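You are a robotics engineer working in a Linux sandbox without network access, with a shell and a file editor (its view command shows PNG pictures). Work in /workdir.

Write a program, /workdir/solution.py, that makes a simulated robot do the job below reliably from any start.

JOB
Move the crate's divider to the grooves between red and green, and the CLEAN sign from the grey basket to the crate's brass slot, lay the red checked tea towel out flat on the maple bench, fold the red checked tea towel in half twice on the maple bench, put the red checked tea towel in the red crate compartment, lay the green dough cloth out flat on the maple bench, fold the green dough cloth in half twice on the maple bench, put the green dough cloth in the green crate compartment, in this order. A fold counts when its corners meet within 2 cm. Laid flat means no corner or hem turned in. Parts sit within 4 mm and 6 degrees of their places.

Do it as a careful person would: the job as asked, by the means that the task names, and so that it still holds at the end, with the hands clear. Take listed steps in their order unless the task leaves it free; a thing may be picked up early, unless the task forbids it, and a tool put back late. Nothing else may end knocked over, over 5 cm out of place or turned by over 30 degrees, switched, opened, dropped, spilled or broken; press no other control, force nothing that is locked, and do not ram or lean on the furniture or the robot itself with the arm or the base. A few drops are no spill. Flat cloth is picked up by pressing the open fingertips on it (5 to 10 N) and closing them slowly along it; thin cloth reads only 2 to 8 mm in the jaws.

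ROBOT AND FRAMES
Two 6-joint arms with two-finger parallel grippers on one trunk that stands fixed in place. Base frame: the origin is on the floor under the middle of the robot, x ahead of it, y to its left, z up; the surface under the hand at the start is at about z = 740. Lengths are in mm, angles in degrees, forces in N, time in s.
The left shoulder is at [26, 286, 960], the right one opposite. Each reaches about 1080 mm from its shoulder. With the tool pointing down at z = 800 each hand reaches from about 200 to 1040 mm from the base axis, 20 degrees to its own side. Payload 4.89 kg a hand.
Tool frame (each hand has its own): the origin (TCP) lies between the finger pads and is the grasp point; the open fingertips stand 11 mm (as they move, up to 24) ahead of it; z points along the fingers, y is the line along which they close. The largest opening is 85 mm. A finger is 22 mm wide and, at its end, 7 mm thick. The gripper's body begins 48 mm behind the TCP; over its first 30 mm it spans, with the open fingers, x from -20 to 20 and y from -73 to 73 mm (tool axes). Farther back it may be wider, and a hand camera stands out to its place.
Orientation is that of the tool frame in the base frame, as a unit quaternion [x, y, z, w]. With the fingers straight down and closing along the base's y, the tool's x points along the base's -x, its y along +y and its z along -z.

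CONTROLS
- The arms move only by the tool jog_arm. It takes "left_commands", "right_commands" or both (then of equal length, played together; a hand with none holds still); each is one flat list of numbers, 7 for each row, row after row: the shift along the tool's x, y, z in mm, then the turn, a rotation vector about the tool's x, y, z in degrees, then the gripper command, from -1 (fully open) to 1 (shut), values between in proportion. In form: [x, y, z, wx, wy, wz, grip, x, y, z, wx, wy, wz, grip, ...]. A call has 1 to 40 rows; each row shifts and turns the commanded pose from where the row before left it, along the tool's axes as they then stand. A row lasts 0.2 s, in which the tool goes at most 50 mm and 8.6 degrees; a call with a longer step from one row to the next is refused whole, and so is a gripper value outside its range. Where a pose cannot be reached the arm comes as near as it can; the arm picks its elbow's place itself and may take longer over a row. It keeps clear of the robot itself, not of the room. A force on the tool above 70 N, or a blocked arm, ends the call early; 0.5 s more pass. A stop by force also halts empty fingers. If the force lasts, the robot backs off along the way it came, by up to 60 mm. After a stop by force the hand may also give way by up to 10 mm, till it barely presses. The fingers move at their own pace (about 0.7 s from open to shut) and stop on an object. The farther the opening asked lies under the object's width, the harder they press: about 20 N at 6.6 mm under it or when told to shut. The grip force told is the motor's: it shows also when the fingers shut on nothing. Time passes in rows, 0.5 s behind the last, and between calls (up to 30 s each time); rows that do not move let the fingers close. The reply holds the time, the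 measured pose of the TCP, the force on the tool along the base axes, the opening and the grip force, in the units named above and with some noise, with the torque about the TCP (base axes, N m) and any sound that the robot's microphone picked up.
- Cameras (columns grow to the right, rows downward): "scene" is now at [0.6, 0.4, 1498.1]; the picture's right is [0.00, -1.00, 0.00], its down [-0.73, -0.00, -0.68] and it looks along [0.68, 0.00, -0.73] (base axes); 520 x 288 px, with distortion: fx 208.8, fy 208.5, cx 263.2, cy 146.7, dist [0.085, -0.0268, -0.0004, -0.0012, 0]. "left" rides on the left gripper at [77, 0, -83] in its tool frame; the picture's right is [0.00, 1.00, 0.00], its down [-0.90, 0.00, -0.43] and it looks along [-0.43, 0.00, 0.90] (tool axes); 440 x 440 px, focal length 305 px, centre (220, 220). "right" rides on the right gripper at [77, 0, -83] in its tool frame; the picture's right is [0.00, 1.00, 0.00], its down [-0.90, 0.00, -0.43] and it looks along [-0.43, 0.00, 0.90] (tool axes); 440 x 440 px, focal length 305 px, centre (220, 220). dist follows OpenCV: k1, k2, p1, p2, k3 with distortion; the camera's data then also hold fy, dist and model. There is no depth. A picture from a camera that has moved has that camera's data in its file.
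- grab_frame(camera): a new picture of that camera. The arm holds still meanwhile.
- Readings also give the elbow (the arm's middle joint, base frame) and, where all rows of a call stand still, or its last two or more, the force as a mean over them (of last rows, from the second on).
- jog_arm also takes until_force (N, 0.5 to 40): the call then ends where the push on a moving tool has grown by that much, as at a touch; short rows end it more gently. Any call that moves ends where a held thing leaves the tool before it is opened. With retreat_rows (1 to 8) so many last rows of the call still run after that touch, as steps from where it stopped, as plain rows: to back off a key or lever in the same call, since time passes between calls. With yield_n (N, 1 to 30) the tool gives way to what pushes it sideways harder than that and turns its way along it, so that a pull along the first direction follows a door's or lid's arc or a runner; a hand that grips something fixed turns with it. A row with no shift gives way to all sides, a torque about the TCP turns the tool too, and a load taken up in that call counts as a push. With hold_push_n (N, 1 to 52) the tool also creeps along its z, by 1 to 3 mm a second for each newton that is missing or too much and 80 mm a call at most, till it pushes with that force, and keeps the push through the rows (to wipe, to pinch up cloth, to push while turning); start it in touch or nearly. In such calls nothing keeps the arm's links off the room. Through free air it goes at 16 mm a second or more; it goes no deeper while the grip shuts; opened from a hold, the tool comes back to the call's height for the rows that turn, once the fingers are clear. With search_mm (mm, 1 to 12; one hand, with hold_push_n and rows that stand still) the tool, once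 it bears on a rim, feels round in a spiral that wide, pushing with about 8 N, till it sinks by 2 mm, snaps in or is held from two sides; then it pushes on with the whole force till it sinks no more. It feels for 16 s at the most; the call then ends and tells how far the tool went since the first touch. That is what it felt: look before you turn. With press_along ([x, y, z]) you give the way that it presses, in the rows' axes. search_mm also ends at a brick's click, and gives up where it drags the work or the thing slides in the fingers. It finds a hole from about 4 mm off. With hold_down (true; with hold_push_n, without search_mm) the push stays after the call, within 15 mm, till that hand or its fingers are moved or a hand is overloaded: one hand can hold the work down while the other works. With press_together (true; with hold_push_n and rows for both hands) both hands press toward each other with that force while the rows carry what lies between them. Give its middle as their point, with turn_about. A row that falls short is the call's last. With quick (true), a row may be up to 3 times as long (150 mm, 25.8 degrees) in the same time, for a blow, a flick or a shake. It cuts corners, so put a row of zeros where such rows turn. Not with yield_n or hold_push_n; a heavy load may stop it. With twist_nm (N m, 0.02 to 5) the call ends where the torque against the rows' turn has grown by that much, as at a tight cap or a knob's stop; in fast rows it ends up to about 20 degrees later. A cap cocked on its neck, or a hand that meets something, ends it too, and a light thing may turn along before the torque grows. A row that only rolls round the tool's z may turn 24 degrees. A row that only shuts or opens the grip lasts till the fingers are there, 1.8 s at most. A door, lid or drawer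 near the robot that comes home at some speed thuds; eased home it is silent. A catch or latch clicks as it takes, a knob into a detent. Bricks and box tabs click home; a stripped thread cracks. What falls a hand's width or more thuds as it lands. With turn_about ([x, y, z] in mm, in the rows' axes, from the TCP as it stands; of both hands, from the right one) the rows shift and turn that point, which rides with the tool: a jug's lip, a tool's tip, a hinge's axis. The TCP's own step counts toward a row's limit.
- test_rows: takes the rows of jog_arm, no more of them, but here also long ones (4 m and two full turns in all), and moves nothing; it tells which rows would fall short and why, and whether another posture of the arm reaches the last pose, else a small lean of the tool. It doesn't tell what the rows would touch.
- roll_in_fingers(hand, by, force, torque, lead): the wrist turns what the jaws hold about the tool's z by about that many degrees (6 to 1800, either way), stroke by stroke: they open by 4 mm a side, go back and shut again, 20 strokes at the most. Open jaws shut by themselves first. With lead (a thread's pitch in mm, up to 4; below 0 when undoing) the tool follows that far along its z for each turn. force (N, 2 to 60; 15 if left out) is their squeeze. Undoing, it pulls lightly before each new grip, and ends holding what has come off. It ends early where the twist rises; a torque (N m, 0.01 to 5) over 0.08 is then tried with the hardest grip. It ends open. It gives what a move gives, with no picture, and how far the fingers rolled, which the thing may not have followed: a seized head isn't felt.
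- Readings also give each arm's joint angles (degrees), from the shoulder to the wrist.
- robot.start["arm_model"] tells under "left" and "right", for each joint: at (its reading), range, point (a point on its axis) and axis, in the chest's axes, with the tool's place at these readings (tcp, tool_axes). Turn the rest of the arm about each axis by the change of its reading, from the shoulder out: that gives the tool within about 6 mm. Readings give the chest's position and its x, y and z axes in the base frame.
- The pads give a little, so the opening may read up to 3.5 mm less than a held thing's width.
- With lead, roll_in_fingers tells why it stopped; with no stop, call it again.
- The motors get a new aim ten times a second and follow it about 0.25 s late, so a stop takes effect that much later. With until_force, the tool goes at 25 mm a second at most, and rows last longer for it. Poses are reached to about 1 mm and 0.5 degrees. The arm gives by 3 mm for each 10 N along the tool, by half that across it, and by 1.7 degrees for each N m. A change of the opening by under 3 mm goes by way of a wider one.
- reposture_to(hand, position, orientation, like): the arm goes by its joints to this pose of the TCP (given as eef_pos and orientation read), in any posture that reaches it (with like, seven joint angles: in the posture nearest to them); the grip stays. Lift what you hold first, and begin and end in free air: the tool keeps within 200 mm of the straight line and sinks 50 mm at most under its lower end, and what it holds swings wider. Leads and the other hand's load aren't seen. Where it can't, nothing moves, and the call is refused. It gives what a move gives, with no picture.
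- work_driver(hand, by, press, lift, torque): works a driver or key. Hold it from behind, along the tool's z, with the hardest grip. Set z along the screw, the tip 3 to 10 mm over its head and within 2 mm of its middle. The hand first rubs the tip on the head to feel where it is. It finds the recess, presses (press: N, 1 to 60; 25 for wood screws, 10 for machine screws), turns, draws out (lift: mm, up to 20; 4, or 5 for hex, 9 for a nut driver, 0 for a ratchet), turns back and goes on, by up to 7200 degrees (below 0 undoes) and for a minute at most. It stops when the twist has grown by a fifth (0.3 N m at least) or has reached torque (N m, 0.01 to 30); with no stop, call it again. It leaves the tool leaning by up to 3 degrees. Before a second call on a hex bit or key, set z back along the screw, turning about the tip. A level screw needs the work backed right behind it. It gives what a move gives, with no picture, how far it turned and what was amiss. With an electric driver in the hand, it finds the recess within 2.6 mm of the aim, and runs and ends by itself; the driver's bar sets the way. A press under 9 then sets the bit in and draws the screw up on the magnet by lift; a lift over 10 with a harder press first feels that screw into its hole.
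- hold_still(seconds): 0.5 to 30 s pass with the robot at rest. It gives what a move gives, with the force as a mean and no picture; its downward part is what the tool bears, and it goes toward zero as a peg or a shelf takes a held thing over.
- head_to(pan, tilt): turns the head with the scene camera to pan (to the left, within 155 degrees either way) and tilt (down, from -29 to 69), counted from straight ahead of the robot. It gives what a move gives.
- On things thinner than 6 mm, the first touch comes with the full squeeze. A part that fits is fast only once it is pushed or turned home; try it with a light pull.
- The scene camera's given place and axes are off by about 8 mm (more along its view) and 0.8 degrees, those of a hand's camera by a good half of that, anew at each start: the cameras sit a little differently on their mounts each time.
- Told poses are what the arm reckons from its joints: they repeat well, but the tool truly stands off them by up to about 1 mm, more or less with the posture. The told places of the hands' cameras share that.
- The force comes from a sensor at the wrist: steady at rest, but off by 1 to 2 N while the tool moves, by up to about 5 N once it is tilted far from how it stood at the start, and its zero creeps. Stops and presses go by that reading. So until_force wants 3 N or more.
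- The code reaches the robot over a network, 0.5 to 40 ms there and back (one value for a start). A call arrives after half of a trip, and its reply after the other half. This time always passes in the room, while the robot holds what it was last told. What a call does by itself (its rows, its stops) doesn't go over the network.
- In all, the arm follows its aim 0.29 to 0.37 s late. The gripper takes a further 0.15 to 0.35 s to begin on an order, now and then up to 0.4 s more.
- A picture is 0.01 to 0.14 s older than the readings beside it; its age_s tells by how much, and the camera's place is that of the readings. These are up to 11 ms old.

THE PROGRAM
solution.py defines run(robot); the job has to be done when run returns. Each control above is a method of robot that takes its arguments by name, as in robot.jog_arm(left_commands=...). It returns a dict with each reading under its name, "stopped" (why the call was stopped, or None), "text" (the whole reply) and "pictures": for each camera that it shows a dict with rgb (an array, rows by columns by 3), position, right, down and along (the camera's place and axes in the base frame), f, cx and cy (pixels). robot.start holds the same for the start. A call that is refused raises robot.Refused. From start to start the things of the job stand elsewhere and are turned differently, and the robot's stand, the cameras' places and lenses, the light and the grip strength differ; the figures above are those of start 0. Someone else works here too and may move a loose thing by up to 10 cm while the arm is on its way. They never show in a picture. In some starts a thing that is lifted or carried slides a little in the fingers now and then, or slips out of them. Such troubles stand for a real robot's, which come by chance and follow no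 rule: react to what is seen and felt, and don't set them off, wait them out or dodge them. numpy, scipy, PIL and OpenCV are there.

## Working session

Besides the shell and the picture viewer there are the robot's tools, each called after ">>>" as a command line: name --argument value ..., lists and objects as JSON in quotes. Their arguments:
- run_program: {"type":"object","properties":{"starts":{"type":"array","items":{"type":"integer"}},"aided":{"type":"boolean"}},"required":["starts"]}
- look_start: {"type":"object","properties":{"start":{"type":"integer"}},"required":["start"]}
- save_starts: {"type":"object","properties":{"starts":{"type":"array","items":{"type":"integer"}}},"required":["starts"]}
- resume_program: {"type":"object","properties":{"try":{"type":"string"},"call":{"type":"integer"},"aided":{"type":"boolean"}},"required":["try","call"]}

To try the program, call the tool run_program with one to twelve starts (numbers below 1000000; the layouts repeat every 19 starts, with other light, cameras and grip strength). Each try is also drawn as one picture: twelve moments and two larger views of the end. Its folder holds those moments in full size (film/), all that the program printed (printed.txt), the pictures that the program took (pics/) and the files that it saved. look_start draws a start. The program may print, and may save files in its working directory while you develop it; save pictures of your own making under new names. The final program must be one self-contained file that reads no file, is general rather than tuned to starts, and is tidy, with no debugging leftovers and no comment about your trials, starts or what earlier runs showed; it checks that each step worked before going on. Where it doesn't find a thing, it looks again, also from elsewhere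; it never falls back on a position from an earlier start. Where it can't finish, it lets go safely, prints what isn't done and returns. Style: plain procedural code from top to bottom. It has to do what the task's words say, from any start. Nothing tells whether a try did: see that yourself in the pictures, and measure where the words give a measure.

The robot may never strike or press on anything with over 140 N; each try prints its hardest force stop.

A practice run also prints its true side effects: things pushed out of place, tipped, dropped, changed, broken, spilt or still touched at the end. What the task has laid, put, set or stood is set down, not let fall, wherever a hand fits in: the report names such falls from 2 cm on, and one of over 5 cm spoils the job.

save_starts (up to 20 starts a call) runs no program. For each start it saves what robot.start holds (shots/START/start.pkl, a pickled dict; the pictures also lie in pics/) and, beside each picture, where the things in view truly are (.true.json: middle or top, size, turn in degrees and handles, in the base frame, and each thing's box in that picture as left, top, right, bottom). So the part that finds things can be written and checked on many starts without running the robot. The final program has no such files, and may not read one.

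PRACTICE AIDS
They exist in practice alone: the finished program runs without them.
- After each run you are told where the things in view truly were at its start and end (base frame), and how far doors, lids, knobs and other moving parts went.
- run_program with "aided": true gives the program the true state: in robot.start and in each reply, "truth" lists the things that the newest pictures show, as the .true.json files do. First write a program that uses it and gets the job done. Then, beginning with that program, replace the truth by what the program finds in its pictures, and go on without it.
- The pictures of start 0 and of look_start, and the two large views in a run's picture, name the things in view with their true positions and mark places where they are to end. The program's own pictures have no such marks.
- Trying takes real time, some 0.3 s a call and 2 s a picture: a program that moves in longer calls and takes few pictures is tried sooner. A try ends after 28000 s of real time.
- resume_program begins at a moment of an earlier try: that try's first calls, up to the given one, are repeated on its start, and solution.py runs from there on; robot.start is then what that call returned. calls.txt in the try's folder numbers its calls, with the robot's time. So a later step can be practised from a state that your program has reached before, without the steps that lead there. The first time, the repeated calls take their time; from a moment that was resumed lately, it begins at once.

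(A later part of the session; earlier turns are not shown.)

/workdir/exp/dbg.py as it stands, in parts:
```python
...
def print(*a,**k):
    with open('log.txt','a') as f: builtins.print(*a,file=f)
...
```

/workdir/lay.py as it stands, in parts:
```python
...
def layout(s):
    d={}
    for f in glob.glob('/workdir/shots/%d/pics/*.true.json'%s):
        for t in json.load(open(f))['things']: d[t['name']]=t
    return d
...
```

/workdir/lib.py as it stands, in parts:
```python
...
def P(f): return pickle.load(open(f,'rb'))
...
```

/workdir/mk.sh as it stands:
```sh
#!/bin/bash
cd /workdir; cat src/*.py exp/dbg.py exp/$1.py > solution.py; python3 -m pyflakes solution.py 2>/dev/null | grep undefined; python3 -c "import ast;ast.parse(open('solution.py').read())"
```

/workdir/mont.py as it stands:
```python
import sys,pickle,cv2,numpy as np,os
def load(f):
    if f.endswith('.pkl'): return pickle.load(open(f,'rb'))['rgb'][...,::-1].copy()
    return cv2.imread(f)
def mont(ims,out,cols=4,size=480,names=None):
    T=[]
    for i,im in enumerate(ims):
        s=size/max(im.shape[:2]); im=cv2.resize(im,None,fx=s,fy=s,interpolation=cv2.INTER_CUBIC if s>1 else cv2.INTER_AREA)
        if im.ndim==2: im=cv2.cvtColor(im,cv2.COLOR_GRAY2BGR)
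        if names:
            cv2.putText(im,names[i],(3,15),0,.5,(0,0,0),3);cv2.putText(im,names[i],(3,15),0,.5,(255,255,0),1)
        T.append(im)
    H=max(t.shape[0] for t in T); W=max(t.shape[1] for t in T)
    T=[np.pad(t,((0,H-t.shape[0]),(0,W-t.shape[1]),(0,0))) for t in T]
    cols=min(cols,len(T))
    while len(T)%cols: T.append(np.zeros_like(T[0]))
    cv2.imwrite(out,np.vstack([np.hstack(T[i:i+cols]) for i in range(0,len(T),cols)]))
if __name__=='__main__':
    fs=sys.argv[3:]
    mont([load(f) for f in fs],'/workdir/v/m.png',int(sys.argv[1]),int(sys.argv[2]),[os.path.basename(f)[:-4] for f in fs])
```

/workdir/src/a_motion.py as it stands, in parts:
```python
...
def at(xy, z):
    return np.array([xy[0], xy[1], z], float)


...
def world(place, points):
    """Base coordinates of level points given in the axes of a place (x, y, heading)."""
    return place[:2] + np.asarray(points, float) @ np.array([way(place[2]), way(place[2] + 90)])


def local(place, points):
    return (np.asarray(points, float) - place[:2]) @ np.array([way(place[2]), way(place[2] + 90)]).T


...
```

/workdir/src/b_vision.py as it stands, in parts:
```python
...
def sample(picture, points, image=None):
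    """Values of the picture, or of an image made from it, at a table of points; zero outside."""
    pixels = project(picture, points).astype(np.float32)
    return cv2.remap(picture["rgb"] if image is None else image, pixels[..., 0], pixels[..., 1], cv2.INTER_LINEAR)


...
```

>>> run_program --starts '[1,2,3,4,5,6,7,8,9,11,15,16]' --aided true

```text
start 1: the program ran to its end; ended at 22 s after 18 calls; force stops 0; side effects: none; picture: runs/028_start1/film.png
truly, at the start (base frame, mm): linen crate middle [664.0, -253.0, 765.0], turned -59.0 degrees; crate divider middle [808.0, -167.0, 779.0], turned -59.0 degrees; clean sign middle [430.0, 476.0, 781.0], turned -89.0 degrees; red checked tea towel middle [711.0, 479.0, 759.0], its own corners [[809.0, 588.0, 746.0], [613.0, 588.0, 768.0], [642.0, 370.0, 747.0], [799.0, 373.0, 749.0]], 32% lying open; maple bench top [810.0, 190.0, 740.0], turned 90.0 degrees; red crate compartment top [748.0, -203.0, 746.0], turned -59.0 degrees; green dough cloth middle [539.0, 478.0, 758.0], its own corners [[616.0, 561.0, 767.0], [444.0, 572.0, 753.0], [448.0, 378.0, 745.0], [633.0, 383.0, 745.0]], 47% lying open; green crate compartment top [578.0, -304.0, 746.0], turned -59.0 degrees; grey wash basket middle [623.0, 478.0, 767.0], turned -89.0 degrees
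truly, at the end (base frame, mm): linen crate middle [742.0, -312.0, 765.0], turned -59.0 degrees; crate divider middle [885.0, -225.0, 779.0], turned -59.0 degrees; clean sign middle [431.0, 374.0, 781.0], turned -89.0 degrees; red checked tea towel middle [712.0, 378.0, 759.0], its own corners [[809.0, 488.0, 746.0], [613.0, 487.0, 768.0], [643.0, 269.0, 746.0], [801.0, 271.0, 749.0]], 32% lying open; maple bench top [810.0, 190.0, 740.0], turned 90.0 degrees; red crate compartment top [826.0, -261.0, 746.0], turned -59.0 degrees; green dough cloth middle [540.0, 377.0, 758.0], its own corners [[617.0, 460.0, 766.0], [444.0, 470.0, 753.0], [448.0, 275.0, 745.0], [635.0, 282.0, 745.0]], 47% lying open; green crate compartment top [656.0, -363.0, 746.0], turned -59.0 degrees; grey wash basket middle [624.0, 377.0, 767.0], turned -89.0 degrees

start 2: the program ran to its end; ended at 25 s after 18 calls; force stops 0; side effects: none; picture: runs/028_start2/film.png
truly, at the start (base frame, mm): linen crate middle [693.0, -387.0, 765.0], turned -163.0 degrees; crate divider middle [741.0, -547.0, 779.0], turned -163.0 degrees; clean sign middle [432.0, 245.0, 781.0], turned -87.0 degrees; red checked tea towel middle [713.0, 262.0, 759.0], its own corners [[805.0, 376.0, 746.0], [609.0, 366.0, 768.0], [649.0, 149.0, 747.0], [806.0, 160.0, 749.0]], 32% lying open; maple bench top [810.0, -10.0, 740.0], turned 90.0 degrees; red crate compartment top [722.0, -481.0, 746.0], turned -163.0 degrees; green dough cloth middle [541.0, 252.0, 758.0], its own corners [[613.0, 339.0, 767.0], [441.0, 341.0, 753.0], [455.0, 148.0, 745.0], [640.0, 162.0, 745.0]], 46% lying open; green crate compartment top [665.0, -291.0, 746.0], turned -163.0 degrees; grey wash basket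 middle [625.0, 256.0, 767.0], turned -87.0 degrees
truly, at the end (base frame, mm): linen crate middle [771.0, -447.0, 765.0], turned -163.0 degrees; crate divider middle [820.0, -608.0, 779.0], turned -163.0 degrees; clean sign middle [431.0, 304.0, 781.0], turned -87.0 degrees; red checked tea towel middle [712.0, 320.0, 759.0], its own corners [[805.0, 433.0, 746.0], [609.0, 425.0, 768.0], [648.0, 207.0, 747.0], [805.0, 217.0, 749.0]], 32% lying open; maple bench top [810.0, -10.0, 740.0], turned 90.0 degrees; red crate compartment top [800.0, -541.0, 746.0], turned -163.0 degrees; green dough cloth middle [540.0, 311.0, 758.0], its own corners [[613.0, 398.0, 766.0], [441.0, 400.0, 753.0], [453.0, 206.0, 745.0], [639.0, 220.0, 745.0]], 46% lying open; green crate compartment top [743.0, -352.0, 746.0], turned -163.0 degrees; grey wash basket middle [624.0, 315.0, 767.0], turned -87.0 degrees

start 3: the program ran to its end; ended at 29 s after 18 calls; force stops 1, the hardest at 70 N; side effects: none; picture: runs/028_start3/film.png
truly, at the start (base frame, mm): linen crate middle [657.0, -360.0, 765.0], turned 56.0 degrees; crate divider middle [518.0, -267.0, 779.0], turned 56.0 degrees; clean sign middle [387.0, 401.0, 781.0], turned -102.0 degrees; red checked tea towel middle [662.0, 343.0, 759.0], its own corners [[781.0, 429.0, 746.0], [590.0, 471.0, 767.0], [571.0, 252.0, 747.0], [726.0, 221.0, 749.0]], 33% lying open; maple bench top [760.0, 40.0, 740.0], turned 90.0 degrees; red crate compartment top [575.0, -305.0, 746.0], turned 56.0 degrees; green dough cloth middle [494.0, 380.0, 758.0], its own corners [[586.0, 445.0, 767.0], [421.0, 492.0, 753.0], [383.0, 301.0, 745.0], [566.0, 266.0, 745.0]], 46% lying open; green crate compartment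 top [740.0, -415.0, 746.0], turned 56.0 degrees; grey wash basket middle [576.0, 361.0, 767.0], turned -102.0 degrees
truly, at the end (base frame, mm): linen crate middle [740.0, -417.0, 765.0], turned 56.0 degrees; crate divider middle [600.0, -325.0, 779.0], turned 56.0 degrees; clean sign middle [387.0, 401.0, 781.0], turned -102.0 degrees; red checked tea towel middle [662.0, 343.0, 759.0], its own corners [[781.0, 429.0, 746.0], [590.0, 471.0, 767.0], [571.0, 252.0, 747.0], [726.0, 221.0, 749.0]], 33% lying open; maple bench top [760.0, 40.0, 740.0], turned 90.0 degrees; red crate compartment top [658.0, -363.0, 746.0], turned 56.0 degrees; green dough cloth middle [494.0, 380.0, 758.0], its own corners [[586.0, 445.0, 767.0], [421.0, 492.0, 753.0], [383.0, 301.0, 745.0], [566.0, 266.0, 745.0]], 46% lying open; green crate compartment top [823.0, -473.0, 746.0], turned 56.0 degrees; grey wash basket middle [576.0, 361.0, 767.0], turned -102.0 degrees

start 4: the program ran to its end; ended at 25 s after 18 calls; force stops 0; side effects: none; picture: runs/028_start4/film.png
truly, at the start (base frame, mm): linen crate middle [749.0, -103.0, 765.0], turned -85.0 degrees; crate divider middle [916.0, -88.0, 779.0], turned -85.0 degrees; clean sign middle [425.0, 514.0, 781.0], turned -92.0 degrees; red checked tea towel middle [706.0, 504.0, 759.0], its own corners [[809.0, 609.0, 746.0], [614.0, 618.0, 768.0], [632.0, 398.0, 747.0], [790.0, 395.0, 749.0]], 32% lying open; maple bench top [810.0, 190.0, 740.0], turned 90.0 degrees; red crate compartment top [848.0, -94.0, 746.0], turned -85.0 degrees; green dough cloth middle [535.0, 511.0, 758.0], its own corners [[614.0, 591.0, 767.0], [444.0, 609.0, 753.0], [439.0, 415.0, 745.0], [625.0, 412.0, 745.0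]], 46% lying open; green crate compartment top [650.0, -111.0, 746.0], turned -85.0 degrees; grey wash basket middle [618.0, 507.0, 767.0], turned -92.0 degrees
truly, at the end (base frame, mm): linen crate middle [638.0, -104.0, 765.0], turned -85.0 degrees; crate divider middle [805.0, -89.0, 779.0], turned -85.0 degrees; clean sign middle [425.0, 414.0, 781.0], turned -92.0 degrees; red checked tea towel middle [706.0, 403.0, 759.0], its own corners [[809.0, 508.0, 746.0], [613.0, 518.0, 768.0], [631.0, 298.0, 747.0], [790.0, 292.0, 749.0]], 33% lying open; maple bench top [810.0, 190.0, 740.0], turned 90.0 degrees; red crate compartment top [736.0, -96.0, 746.0], turned -85.0 degrees; green dough cloth middle [534.0, 411.0, 758.0], its own corners [[615.0, 490.0, 767.0], [443.0, 509.0, 754.0], [438.0, 315.0, 745.0], [624.0, 311.0, 745.0]], 46% lying open; green crate compartment top [539.0, -113.0, 746.0], turned -85.0 degrees; grey wash basket middle [618.0, 407.0, 767.0], turned -92.0 degrees

start 5: the program ran to its end; ended at 21 s after 18 calls; force stops 0; side effects: none; picture: runs/028_start5/film.png
truly, at the start (base frame, mm): linen crate middle [684.0, -294.0, 765.0], turned 127.0 degrees; crate divider middle [550.0, -394.0, 779.0], turned 127.0 degrees; clean sign middle [390.0, 407.0, 781.0], turned -92.0 degrees; red checked tea towel middle [671.0, 397.0, 759.0], its own corners [[774.0, 502.0, 746.0], [578.0, 511.0, 768.0], [597.0, 291.0, 747.0], [754.0, 287.0, 749.0]], 32% lying open; maple bench top [760.0, 140.0, 740.0], turned 90.0 degrees; red crate compartment top [605.0, -353.0, 746.0], turned 127.0 degrees; green dough cloth middle [499.0, 404.0, 758.0], its own corners [[579.0, 484.0, 768.0], [408.0, 502.0, 753.0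], [403.0, 308.0, 745.0], [589.0, 305.0, 745.0]], 46% lying open; green crate compartment top [764.0, -234.0, 746.0], turned 127.0 degrees; grey wash basket middle [583.0, 400.0, 767.0], turned -92.0 degrees
truly, at the end (base frame, mm): linen crate middle [764.0, -354.0, 765.0], turned 127.0 degrees; crate divider middle [630.0, -455.0, 779.0], turned 127.0 degrees; clean sign middle [390.0, 307.0, 781.0], turned -92.0 degrees; red checked tea towel middle [671.0, 296.0, 759.0], its own corners [[774.0, 401.0, 746.0], [579.0, 410.0, 768.0], [597.0, 191.0, 747.0], [755.0, 185.0, 749.0]], 33% lying open; maple bench top [760.0, 140.0, 740.0], turned 90.0 degrees; red crate compartment top [686.0, -413.0, 746.0], turned 127.0 degrees; green dough cloth middle [499.0, 304.0, 758.0], its own corners [[579.0, 383.0, 767.0], [409.0, 402.0, 753.0], [404.0, 207.0, 745.0], [590.0, 204.0, 745.0]], 46% lying open; green crate compartment top [844.0, -294.0, 746.0], turned 127.0 degrees; grey wash basket middle [583.0, 300.0, 767.0], turned -92.0 degrees

start 6: the program ran to its end; ended at 29 s after 18 calls; force stops 1, the hardest at 70 N; side effects: none; picture: runs/028_start6/film.png
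truly, at the start (base frame, mm): linen crate middle [594.0, -353.0, 765.0], turned 48.0 degrees; crate divider middle [470.0, -240.0, 779.0], turned 48.0 degrees; clean sign middle [336.0, 366.0, 781.0], turned -89.0 degrees; red checked tea towel middle [617.0, 372.0, 759.0], its own corners [[713.0, 483.0, 746.0], [518.0, 481.0, 768.0], [549.0, 262.0, 747.0], [707.0, 267.0, 749.0]], 32% lying open; maple bench top [710.0, 90.0, 740.0], turned 90.0 degrees; red crate compartment top [521.0, -287.0, 746.0], turned 48.0 degrees; green dough cloth middle [445.0, 369.0, 758.0], its own corners [[519.0, 453.0, 768.0], [349.0, 462.0, 753.0], [355.0, 268.0, 745.0], [540.0, 275.0, 745.0]], 46% lying open; green crate compartment top [668.0, -420.0, 746.0], turned 48.0 degrees; grey wash basket middle [529.0, 370.0, 767.0], turned -89.0 degrees
truly, at the end (base frame, mm): linen crate middle [710.0, -495.0, 765.0], turned 32.0 degrees; crate divider middle [629.0, -369.0, 779.0], turned 24.0 degrees; clean sign middle [336.0, 366.0, 781.0], turned -89.0 degrees; red checked tea towel middle [617.0, 372.0, 759.0], its own corners [[713.0, 483.0, 746.0], [518.0, 481.0, 768.0], [549.0, 262.0, 747.0], [707.0, 267.0, 749.0]], 32% lying open; maple bench top [710.0, 90.0, 740.0], turned 90.0 degrees; red crate compartment top [657.0, -412.0, 746.0], turned 32.0 degrees; green dough cloth middle [445.0, 369.0, 758.0], its own corners [[519.0, 453.0, 768.0], [349.0, 462.0, 753.0], [355.0, 268.0, 745.0], [540.0, 275.0, 745.0]], 46% lying open; green crate compartment top [763.0, -579.0, 746.0], turned 32.0 degrees; grey wash basket middle [529.0, 370.0, 767.0], turned -89.0 degrees

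start 7: the program ran to its end; ended at 25 s after 18 calls; force stops 0; side effects: none; picture: runs/028_start7/film.png
truly, at the start (base frame, mm): linen crate middle [923.0, -213.0, 765.0], turned 121.0 degrees; crate divider middle [780.0, -300.0, 779.0], turned 121.0 degrees; clean sign middle [485.0, 515.0, 781.0], turned -100.0 degrees; red checked tea towel middle [762.0, 464.0, 759.0], its own corners [[879.0, 553.0, 746.0], [687.0, 591.0, 768.0], [672.0, 371.0, 747.0], [828.0, 343.0, 749.0]], 33% lying open; maple bench top [860.0, 140.0, 740.0], turned 90.0 degrees; red crate compartment top [839.0, -264.0, 746.0], turned 121.0 degrees; green dough cloth middle [593.0, 497.0, 758.0], its own corners [[684.0, 564.0, 766.0], [517.0, 607.0, 753.0], [484.0, 416.0, 745.0], [667.0, 385.0, 745.0]], 46% lying open; green crate compartment top [1008.0, -162.0, 746.0], turned 121.0 degrees; grey wash basket middle [675.0, 480.0, 767.0], turned -100.0 degrees
truly, at the end (base frame, mm): linen crate middle [830.0, -212.0, 765.0], turned 121.0 degrees; crate divider middle [685.0, -297.0, 779.0], turned 121.0 degrees; clean sign middle [486.0, 413.0, 781.0], turned -100.0 degrees; red checked tea towel middle [762.0, 363.0, 759.0], its own corners [[879.0, 453.0, 746.0], [686.0, 489.0, 768.0], [674.0, 269.0, 746.0], [830.0, 242.0, 749.0]], 33% lying open; maple bench top [860.0, 140.0, 740.0], turned 90.0 degrees; red crate compartment top [745.0, -262.0, 746.0], turned 121.0 degrees; green dough cloth middle [593.0, 395.0, 758.0], its own corners [[684.0, 462.0, 766.0], [517.0, 505.0, 754.0], [485.0, 313.0, 745.0], [669.0, 283.0, 745.0]], 46% lying open; green crate compartment top [915.0, -161.0, 746.0], turned 121.0 degrees; grey wash basket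 middle [676.0, 379.0, 767.0], turned -100.0 degrees

start 8: the program ran to its end; ended at 22 s after 18 calls; force stops 0; side effects: none; picture: runs/028_start8/film.png
truly, at the start (base frame, mm): linen crate middle [578.0, -307.0, 765.0], turned 105.0 degrees; crate divider middle [416.0, -349.0, 779.0], turned 105.0 degrees; clean sign middle [376.0, 369.0, 781.0], turned -93.0 degrees; red checked tea towel middle [657.0, 354.0, 759.0], its own corners [[762.0, 457.0, 746.0], [566.0, 470.0, 768.0], [581.0, 250.0, 747.0], [739.0, 243.0, 749.0]], 32% lying open; maple bench top [760.0, 90.0, 740.0], turned 90.0 degrees; red crate compartment top [482.0, -332.0, 746.0], turned 105.0 degrees; green dough cloth middle [486.0, 364.0, 758.0], its own corners [[567.0, 443.0, 766.0], [396.0, 464.0, 753.0], [388.0, 270.0, 745.0], [574.0, 264.0, 745.0]], 46% lying open; green crate compartment top [674.0, -282.0, 746.0], turned 105.0 degrees; grey wash basket middle [569.0, 359.0, 767.0], turned -93.0 degrees
truly, at the end (base frame, mm): linen crate middle [657.0, -367.0, 765.0], turned 105.0 degrees; crate divider middle [495.0, -410.0, 779.0], turned 105.0 degrees; clean sign middle [376.0, 427.0, 781.0], turned -93.0 degrees; red checked tea towel middle [656.0, 412.0, 759.0], its own corners [[761.0, 515.0, 746.0], [566.0, 528.0, 768.0], [580.0, 308.0, 747.0], [738.0, 301.0, 749.0]], 32% lying open; maple bench top [760.0, 90.0, 740.0], turned 90.0 degrees; red crate compartment top [562.0, -393.0, 746.0], turned 105.0 degrees; green dough cloth middle [485.0, 423.0, 758.0], its own corners [[567.0, 501.0, 766.0], [396.0, 522.0, 753.0], [387.0, 328.0, 745.0], [573.0, 321.0, 745.0]], 46% lying open; green crate compartment top [753.0, -342.0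, 746.0], turned 105.0 degrees; grey wash basket middle [568.0, 417.0, 767.0], turned -93.0 degrees

start 9: the program ran to its end; ended at 22 s after 18 calls; force stops 0; side effects: none; picture: runs/028_start9/film.png
truly, at the start (base frame, mm): linen crate middle [706.0, -254.0, 765.0], turned 87.0 degrees; crate divider middle [538.0, -246.0, 779.0], turned 87.0 degrees; clean sign middle [490.0, 505.0, 781.0], turned -95.0 degrees; red checked tea towel middle [770.0, 482.0, 759.0], its own corners [[877.0, 582.0, 746.0], [682.0, 600.0, 768.0], [691.0, 380.0, 747.0], [848.0, 369.0, 749.0]], 32% lying open; maple bench top [860.0, 190.0, 740.0], turned 90.0 degrees; red crate compartment top [607.0, -249.0, 746.0], turned 87.0 degrees; green dough cloth middle [598.0, 497.0, 758.0], its own corners [[682.0, 573.0, 766.0], [512.0, 599.0, 753.0], [498.0, 405.0, 745.0], [684.0, 394.0, 745.0]], 46% lying open; green crate compartment top [805.0, -258.0, 746.0], turned 87.0 degrees; grey wash basket middle [682.0, 489.0, 767.0], turned -95.0 degrees
truly, at the end (base frame, mm): linen crate middle [785.0, -315.0, 765.0], turned 87.0 degrees; crate divider middle [617.0, -307.0, 779.0], turned 87.0 degrees; clean sign middle [490.0, 405.0, 781.0], turned -95.0 degrees; red checked tea towel middle [770.0, 380.0, 759.0], its own corners [[878.0, 479.0, 746.0], [683.0, 499.0, 768.0], [690.0, 278.0, 747.0], [847.0, 264.0, 749.0]], 33% lying open; maple bench top [860.0, 190.0, 740.0], turned 90.0 degrees; red crate compartment top [686.0, -311.0, 746.0], turned 87.0 degrees; green dough cloth middle [598.0, 396.0, 758.0], its own corners [[683.0, 472.0, 766.0], [513.0, 499.0, 753.0], [497.0, 305.0, 745.0], [683.0, 292.0, 745.0]], 46% lying open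; green crate compartment top [884.0, -320.0, 746.0], turned 87.0 degrees; grey wash basket middle [682.0, 388.0, 767.0], turned -95.0 degrees

start 11: the program ran to its end; ended at 24 s after 18 calls; force stops 0; side effects: none; picture: runs/028_start11/film.png
truly, at the start (base frame, mm): linen crate middle [943.0, -299.0, 765.0], turned -144.0 degrees; crate divider middle [1042.0, -434.0, 779.0], turned -144.0 degrees; clean sign middle [434.0, 453.0, 781.0], turned -100.0 degrees; red checked tea towel middle [710.0, 403.0, 759.0], its own corners [[827.0, 493.0, 746.0], [634.0, 530.0, 768.0], [622.0, 309.0, 747.0], [777.0, 283.0, 749.0]], 33% lying open; maple bench top [810.0, 90.0, 740.0], turned 90.0 degrees; red crate compartment top [1001.0, -379.0, 746.0], turned -144.0 degrees; green dough cloth middle [541.0, 435.0, 758.0], its own corners [[632.0, 502.0, 766.0], [465.0, 545.0, 753.0], [433.0, 353.0, 745.0], [616.0, 324.0, 745.0]], 46% lying open; green crate compartment top [884.0, -219.0, 746.0], turned -144.0 degrees; grey wash basket middle [623.0, 419.0, 767.0], turned -100.0 degrees
truly, at the end (base frame, mm): linen crate middle [844.0, -298.0, 765.0], turned -144.0 degrees; crate divider middle [942.0, -434.0, 779.0], turned -144.0 degrees; clean sign middle [436.0, 352.0, 781.0], turned -100.0 degrees; red checked tea towel middle [713.0, 303.0, 759.0], its own corners [[829.0, 393.0, 746.0], [636.0, 429.0, 768.0], [624.0, 209.0, 747.0], [780.0, 181.0, 749.0]], 33% lying open; maple bench top [810.0, 90.0, 740.0], turned 90.0 degrees; red crate compartment top [902.0, -378.0, 746.0], turned -144.0 degrees; green dough cloth middle [543.0, 334.0, 758.0], its own corners [[634.0, 402.0, 766.0], [467.0, 444.0, 753.0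], [435.0, 252.0, 745.0], [619.0, 223.0, 745.0]], 46% lying open; green crate compartment top [785.0, -218.0, 746.0], turned -144.0 degrees; grey wash basket middle [626.0, 319.0, 767.0], turned -100.0 degrees

start 15: the program ran to its end; ended at 25 s after 18 calls; force stops 0; side effects: none; picture: runs/028_start15/film.png
truly, at the start (base frame, mm): linen crate middle [879.0, -377.0, 765.0], turned 10.0 degrees; crate divider middle [850.0, -212.0, 779.0], turned 10.0 degrees; clean sign middle [531.0, 363.0, 781.0], turned -86.0 degrees; red checked tea towel middle [812.0, 384.0, 759.0], its own corners [[902.0, 500.0, 746.0], [707.0, 487.0, 768.0], [750.0, 271.0, 747.0], [907.0, 284.0, 749.0]], 32% lying open; maple bench top [910.0, 90.0, 740.0], turned 90.0 degrees; red crate compartment top [862.0, -280.0, 746.0], turned 10.0 degrees; green dough cloth middle [640.0, 372.0, 758.0], its own corners [[711.0, 460.0, 767.0], [539.0, 460.0, 753.0], [556.0, 266.0, 745.0], [741.0, 284.0, 745.0]], 46% lying open; green crate compartment top [896.0, -475.0, 746.0], turned 10.0 degrees; grey wash basket middle [724.0, 378.0, 767.0], turned -86.0 degrees
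truly, at the end (base frame, mm): linen crate middle [780.0, -378.0, 765.0], turned 10.0 degrees; crate divider middle [752.0, -213.0, 779.0], turned 10.0 degrees; clean sign middle [531.0, 422.0, 781.0], turned -86.0 degrees; red checked tea towel middle [811.0, 443.0, 759.0], its own corners [[902.0, 559.0, 746.0], [706.0, 546.0, 768.0], [749.0, 330.0, 747.0], [907.0, 342.0, 749.0]], 32% lying open; maple bench top [910.0, 90.0, 740.0], turned 90.0 degrees; red crate compartment top [763.0, -281.0, 746.0], turned 10.0 degrees; green dough cloth middle [640.0, 431.0, 758.0], its own corners [[711.0, 520.0, 766.0], [538.0, 519.0, 754.0], [555.0, 325.0, 745.0], [741.0, 342.0, 745.0]], 47% lying open; green crate compartment top [797.0, -476.0, 746.0], turned 10.0 degrees; grey wash basket middle [723.0, 436.0, 767.0], turned -86.0 degrees

start 16: the program ran to its end; ended at 23 s after 18 calls; force stops 0; side effects: none; picture: runs/028_start16/film.png
truly, at the start (base frame, mm): linen crate middle [502.0, -292.0, 765.0], turned -90.0 degrees; crate divider middle [670.0, -292.0, 779.0], turned -90.0 degrees; clean sign middle [331.0, 221.0, 781.0], turned -84.0 degrees; red checked tea towel middle [610.0, 250.0, 759.0], its own corners [[698.0, 368.0, 746.0], [503.0, 350.0, 768.0], [551.0, 135.0, 747.0], [708.0, 152.0, 749.0]], 32% lying open; maple bench top [710.0, -10.0, 740.0], turned 90.0 degrees; red crate compartment top [601.0, -292.0, 746.0], turned -90.0 degrees; green dough cloth middle [439.0, 233.0, 758.0], its own corners [[508.0, 323.0, 767.0], [336.0, 318.0, 753.0], [358.0, 125.0, 745.0], [542.0, 147.0, 745.0]], 47% lying open; green crate compartment top [403.0, -292.0, 746.0], turned -90.0 degrees; grey wash basket middle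 [523.0, 241.0, 767.0], turned -84.0 degrees
truly, at the end (base frame, mm): linen crate middle [581.0, -351.0, 765.0], turned -90.0 degrees; crate divider middle [749.0, -350.0, 779.0], turned -90.0 degrees; clean sign middle [331.0, 280.0, 781.0], turned -84.0 degrees; red checked tea towel middle [611.0, 310.0, 759.0], its own corners [[698.0, 428.0, 746.0], [502.0, 410.0, 768.0], [552.0, 195.0, 747.0], [709.0, 213.0, 749.0]], 32% lying open; maple bench top [710.0, -10.0, 740.0], turned 90.0 degrees; red crate compartment top [680.0, -351.0, 746.0], turned -90.0 degrees; green dough cloth middle [439.0, 293.0, 758.0], its own corners [[509.0, 383.0, 767.0], [335.0, 381.0, 754.0], [358.0, 184.0, 745.0], [543.0, 207.0, 745.0]], 47% lying open; green crate compartment top [482.0, -352.0, 746.0], turned -90.0 degrees; grey wash basket middle [523.0, 301.0, 767.0], turned -84.0 degrees
```

```bash
cd /workdir; for s in 3 6 4; do grep -v ' pic ' runs/028_start$s/log.txt | tail -7| cut -c1-250; done; grep -h '##\|lever' runs/028*/log.txt | paste - - | cut -c1-150; grep -l reach runs/028*/log.txt
```

```text
lever -9.863439489016185 -196.75292262491686
  #12 jog 12r 2s t=14 l [551.6, 247.4, 828.9] F[-0.3, 0.1, 0.2] o34.4 g0.0 r [494.6, -250.5, 829.3] F[-2.7, -1.0, 5.2] o33.6 g0.1 stopped in row 12 (right hand): the force on the tool passed its limit ['stops so far']
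  #13 jog 1r 1s t=16 l [551.3, 247.8, 829.4] F[0.0, -0.2, -0.3] o0.0 g31.9 r [494.8, -250.5, 829.3] F[0.3, -0.1, -0.2] o0.0 g35.0  ['stops so far']
  #14 jog 7r 3s t=19 l [552.0, 307.9, 802.2] F[0.2, -0.1, 0.6] o0.0 g31.5 r [572.1, -306.2, 805.4] F[-13.9, 8.5, 35.9] o0.0 g34.0  ['stops so far']
  #15 jog 1r 6s t=26 l [552.5, 307.6, 801.9] F[-0.5, 0.0, 0.7] o34.0 g0.1 r [572.1, -306.0, 805.7] F[-2.7, 2.1, 2.0] o33.6 g0.1  ['stops so far']
  #16 jog 11r 2s t=29 l [626.6, 421.3, 1097.9] F[-0.2, 0.0, 0.3] o84.8 g0.1 r [792.6, -423.5, 1061.5] F[-0.7, -0.1, 0.6] o84.8 g0.1  ['stops so far']
## basket [  0. -60.   0.] crate [3. 3. 0.]
lever 17.615265190728053 -196.21086216685438
  #12 jog 11r 1s t=13 l [530.8, 255.7, 828.0] F[0.9, 0.1, -1.1] o34.5 g0.1 r [449.3, -221.0, 829.1] F[-2.4, -1.3, 4.3] o34.0 g0.1 stopped in row 11 (right hand): the force on the tool passed its limit ['stops so far']
  #13 jog 1r 1s t=15 l [530.6, 255.6, 828.9] F[-0.2, 0.2, 0.2] o0.0 g21.9 r [449.0, -220.8, 828.7] F[0.7, -0.5, -1.3] o0.0 g24.2  ['stops so far']
  #14 jog 7r 3s t=18 l [531.2, 313.6, 802.1] F[-0.4, -0.1, 0.3] o0.0 g22.4 r [526.2, -277.9, 805.1] F[-15.4, 9.8, 39.1] o0.0 g24.1  ['stops so far']
  #15 jog 1r 7s t=26 l [531.5, 314.1, 802.0] F[0.1, 0.0, 0.1] o34.0 g0.1 r [526.4, -277.9, 806.4] F[-3.9, 1.3, 2.6] o6.4 g0.1  ['stops so far']
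  #16 jog 10r 2s t=29 l [579.4, 430.2, 1099.0] F[0.0, -0.3, -0.6] o85.1 g0.0 r [736.6, -418.0, 1054.4] F[0.9, -0.3, -1.8] o85.1 g0.0  ['stops so far']
## basket [  0. -60.   0.] crate [ 36. -82. -16.]
lever -32.640053583298624 200.60814266145678
  #12 jog 26r 3s t=16 l [614.0, 390.1, 802.2] F[0.4, 0.3, -0.1] o34.0 g0.1 r [548.7, -68.4, 791.5] F[-0.5, -0.2, -0.4] o34.4 g0.0  
  #13 jog 1r 3s t=18 l [614.1, 390.1, 802.2] F[0.1, 0.3, -0.1] o4.4 g24.6 r [549.7, -68.4, 792.0] F[2.1, 0.1, 1.0] o7.2 g27.2  
  #14 jog 7r 4s t=20 l [613.5, 291.9, 802.9] F[0.2, 0.9, -0.4] o4.0 g24.0 r [447.9, -70.1, 792.1] F[1.2, 0.3, -0.1] o6.8 g27.3  
  #15 jog 1r 3s t=21 l [613.5, 292.0, 803.1] F[0.3, 0.3, -0.4] o34.0 g0.0 r [447.9, -70.1, 792.1] F[-0.4, -0.7, -0.6] o33.6 g0.1  
  #16 jog 18r 2s t=25 l [668.1, 406.6, 1097.5] F[0.2, 1.2, 1.1] o85.2 g0.0 r [694.9, -79.3, 1076.8] F[-0.4, 0.5, -1.1] o85.2 g0.1  
## basket [0. 0. 0.] crate [-11.  -1.   0.]
lever 12.934274672940216 140.74073517885626	## basket [ 1. -1.  0.] crate [-2.  1.  0.]
lever -7.134650274789351 160.3101580233032	## basket [3. 0. 0.] crate [1. 1. 0.]
lever -7.75138629316649 128.80281833304002	## basket [-1. -2.  0.] crate [ 1. -1.  0.]
lever 1.4000000000000057 -207.3	## basket [0. 0. 0.] crate [-1.  1.  0.]
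lever -4.076438258609653 -207.26464399680853	## basket [-1. -1.  0.] crate [-2.  0.  0.]
lever -9.863439489016185 -196.75292262491686	## basket [  0. -60.   0.] crate [3. 3. 0.]
lever -32.640053583298624 200.60814266145678	## basket [0. 0. 0.] crate [-11.  -1.   0.]
lever 6.047334228898541 -128.89406405542493	## basket [0. 0. 0.] crate [0. 0. 0.]
lever 17.615265190728053 -196.21086216685438	## basket [  0. -60.   0.] crate [ 36. -82. -16.]
lever 24.31744369409057 215.21538498022096	## basket [ 1. -1.  0.] crate [7. 1. 0.]
lever -1.171194322343122 -160.46457024483414	## basket [-1. -2.  0.] crate [-1.  0.  0.]
lever -12.247325077818648 206.94263221588304	## basket [ 0. -1.  0.] crate [-1. -1.  0.]
```

```bash
cd /workdir
python3 mont.py 7 280 $(for s in 1 7 9 15; do ls runs/028_start$s/p*.pkl | head -7; done)
```

```text
(no output)
```

View /workdir/v/m.png

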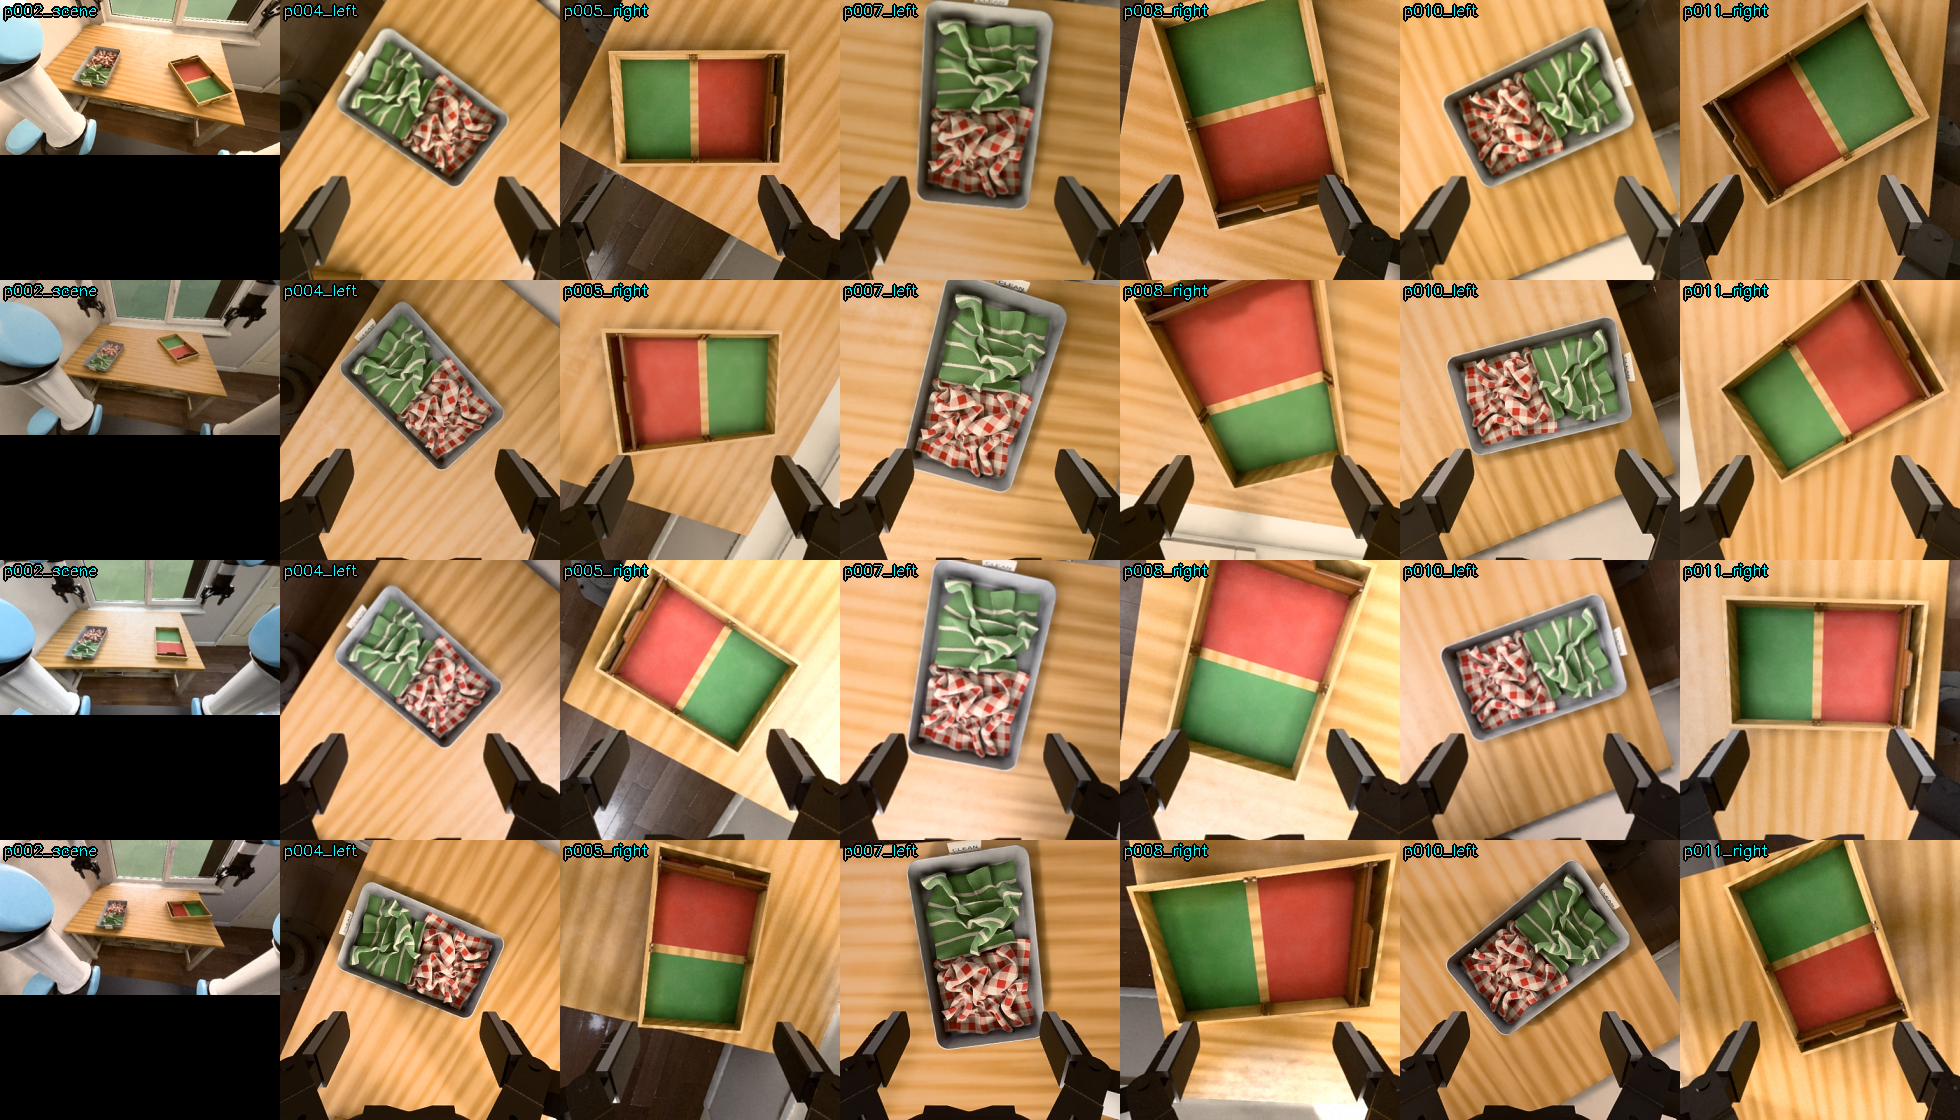

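```bash
cd /workdir; python3 - <<'E'
exec(open('lib.py').read())
def TP(p,n):
    t=[t for t in p['truth'] if n in t['name']][0]; return np.array([*t['centre'][:2],t['yaw']-90.])
def med(p,pl,us,vs,z):
    g=np.array([[at(world(pl,(u,v)),z) for u in us] for v in vs]); return np.median(sample(p,g).reshape(-1,3),0).astype(int)
L=np.linspace
for d in sorted(glob.glob('runs/028_*')):
    r=P(d+'/p005_right.pkl'); l=P(d+'/p004_left.pkl'); s=P(d+'/p002_scene.pkl'); c=TP(s,'linen'); b=TP(s,'basket')
    print(d[14:].ljust(2),'R wood',med(r,c,L(-150,150,20),[-150,150],790),'g',med(r,c,L(40,150,9),L(-80,80,9),746),'r',med(r,c,L(-40,-130,9),L(-80,80,9),746),'div',med(r,c,[-167],L(-80,80,19),775),
     'L wood',med(l,b,L(-150,150,20),[-150,150],790),'grey',med(l,b,L(-150,150,20),[-114,114],793),'S wood',med(s,b,L(-150,150,20),[200],740),'g',med(s,c,L(60,130,9),L(-60,60,9),756),'r',med(s,c,L(-50,-110,9),L(-60,60,9),756))
from lay import layout
A=[]
for s in range(19):
    d=layout(s); b=d['grey wash basket']; c=d['linen crate']
    A.append([*local(np.array([*b['centre'][:2],b['yaw']-90]),d['clean sign']['centre'][:2]),*local(np.array([*c['centre'][:2],c['yaw']-90]),d['crate divider']['centre'][:2])])
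print(np.mean(A,0),np.std(A,0))
E
```

```text
Traceback (most recent call last):
  File "<stdin>", line 8, in <module>
  File "<stdin>", line 3, in TP
IndexError: list index out of range
```

```bash
cd /workdir; cat >> lib.py <<'E'
def layout(s):
    d={}
    for f in glob.glob('/workdir/shots/%d/pics/*.true.json'%(s%19)):
        for t in json.load(open(f))['things']: d[t['name']]=t
    return d
def TT(p,n):
    return ([t for t in (p.get('truth') or [] if 'rgb' in p else p.values()) if n in t['name']] or [None])[0]
def TP(p,n):
    t=TT(p,n); return np.array([*t['centre'][:2],t['yaw']-90.])
def dirs(run): return sorted(glob.glob('/workdir/runs/%03d_*'%run),key=num)
def num(d): return int(d.split('start')[1].split('/')[0])
E
python3 - <<'E'
exec(open('lib.py').read())
def med(p,pl,us,vs,z):
    g=np.array([[at(world(pl,(u,v)),z) for u in us] for v in vs]); return np.median(sample(p,g).reshape(-1,3),0).astype(int)
L=np.linspace
for d in dirs(28):
    r=P(d+'/p005_right.pkl'); l=P(d+'/p004_left.pkl'); s=P(d+'/p002_scene.pkl'); y=layout(num(d)); c=TP(y,'linen'); b=TP(y,'basket')
    print(str(num(d)).ljust(2),'R wood',med(r,c,L(-150,150,20),[-150,150],790),'g',med(r,c,L(40,150,9),L(-80,80,9),746),'r',med(r,c,L(-40,-130,9),L(-80,80,9),746),'div',med(r,c,[-167],L(-80,80,19),775),
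     'L wood',med(l,b,L(-150,150,20),[-150,150],790),'grey',med(l,b,L(-150,150,20),[-114,114],793),'S wood',med(s,b,L(-150,150,20),[200],740),'g',med(s,c,L(60,130,9),L(-60,60,9),756),'r',med(s,c,L(-50,-110,9),L(-60,60,9),756))
A=[]
for s in range(19):
    d=layout(s); b=d['grey wash basket']; c=d['linen crate']
    A.append([*local(np.array([*b['centre'][:2],b['yaw']-90]),d['clean sign']['centre'][:2]),*local(np.array([*c['centre'][:2],c['yaw']-90]),d['crate divider']['centre'][:2])])
print(np.mean(A,0),np.std(A,0))
E
```

```text
1  R wood [198 141  79] g [ 88 129  66] r [164  60  37] div [101  52  23] L wood [220 159  88] grey [173 164 145] S wood [255 194 125] g [116 151  81] r [198  86  61]
2  R wood [219 176 122] g [116 177 115] r [214  99  85] div [85 39  5] L wood [245 186 122] grey [203 179 147] S wood [229 198 167] g [126 174 119] r [198  97  84]
3  R wood [213 151  77] g [108 149  83] r [214  91  68] div [133  69  16] L wood [249 195 115] grey [157 155 138] S wood [227 175 118] g [ 84 125  65] r [205  94  71]
4  R wood [210 151  87] g [104 144  82] r [182  71  51] div [81 37  3] L wood [210 164  98] grey [130 130 121] S wood [229 179 119] g [119 157  99] r [186  89  71]
5  R wood [221 163  94] g [100 146  81] r [223  91  69] div [178 100  39] L wood [204 160 101] grey [99 91 66] S wood [234 180 135] g [125 161 101] r [229 102  84]
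6  R wood [204 157  92] g [109 164 101] r [212  97  80] div [125  69  21] L wood [221 167 100] grey [155 151 138] S wood [250 194 139] g [ 99 138  81] r [228 101  81]
7  R wood [220 165 104] g [107 150  85] r [213  92  71] div [139  99  71] L wood [210 158  99] grey [162 144 123] S wood [202 153 102] g [101 131  79] r [192  88  71]
8  R wood [246 181 111] g [128 179 111] r [248 108  89] div [144  82  51] L wood [226 172 111] grey [107  96  86] S wood [251 221 172] g [122 193 132] r [240 125 115]
9  R wood [254 201 132] g [117 175 112] r [253 116 103] div [179 104  52] L wood [230 172 111] grey [137 126 122] S wood [244 213 180] g [119 163 120] r [229 126 119]
11 R wood [193 149  97] g [ 95 149  95] r [185  77  67] div [77 33  3] L wood [200 164 113] grey [99 90 87] S wood [204 166 120] g [ 90 130  92] r [134  64  58]
15 R wood [187 134  78] g [ 78 123  65] r [173  63  45] div [96 43  5] L wood [227 165  98] grey [88 66 42] S wood [245 191 145] g [56 90 41] r [151  55  39]
16 R wood [228 173 117] g [ 99 149  93] r [191  82  70] div [82 40 13] L wood [235 173 112] grey [197 182 169] S wood [249 202 160] g [109 153  94] r [191  83  67]
[ 193.1   -0.2 -167.5    0. ] [0.3 0.7 0.3 0.8]
```

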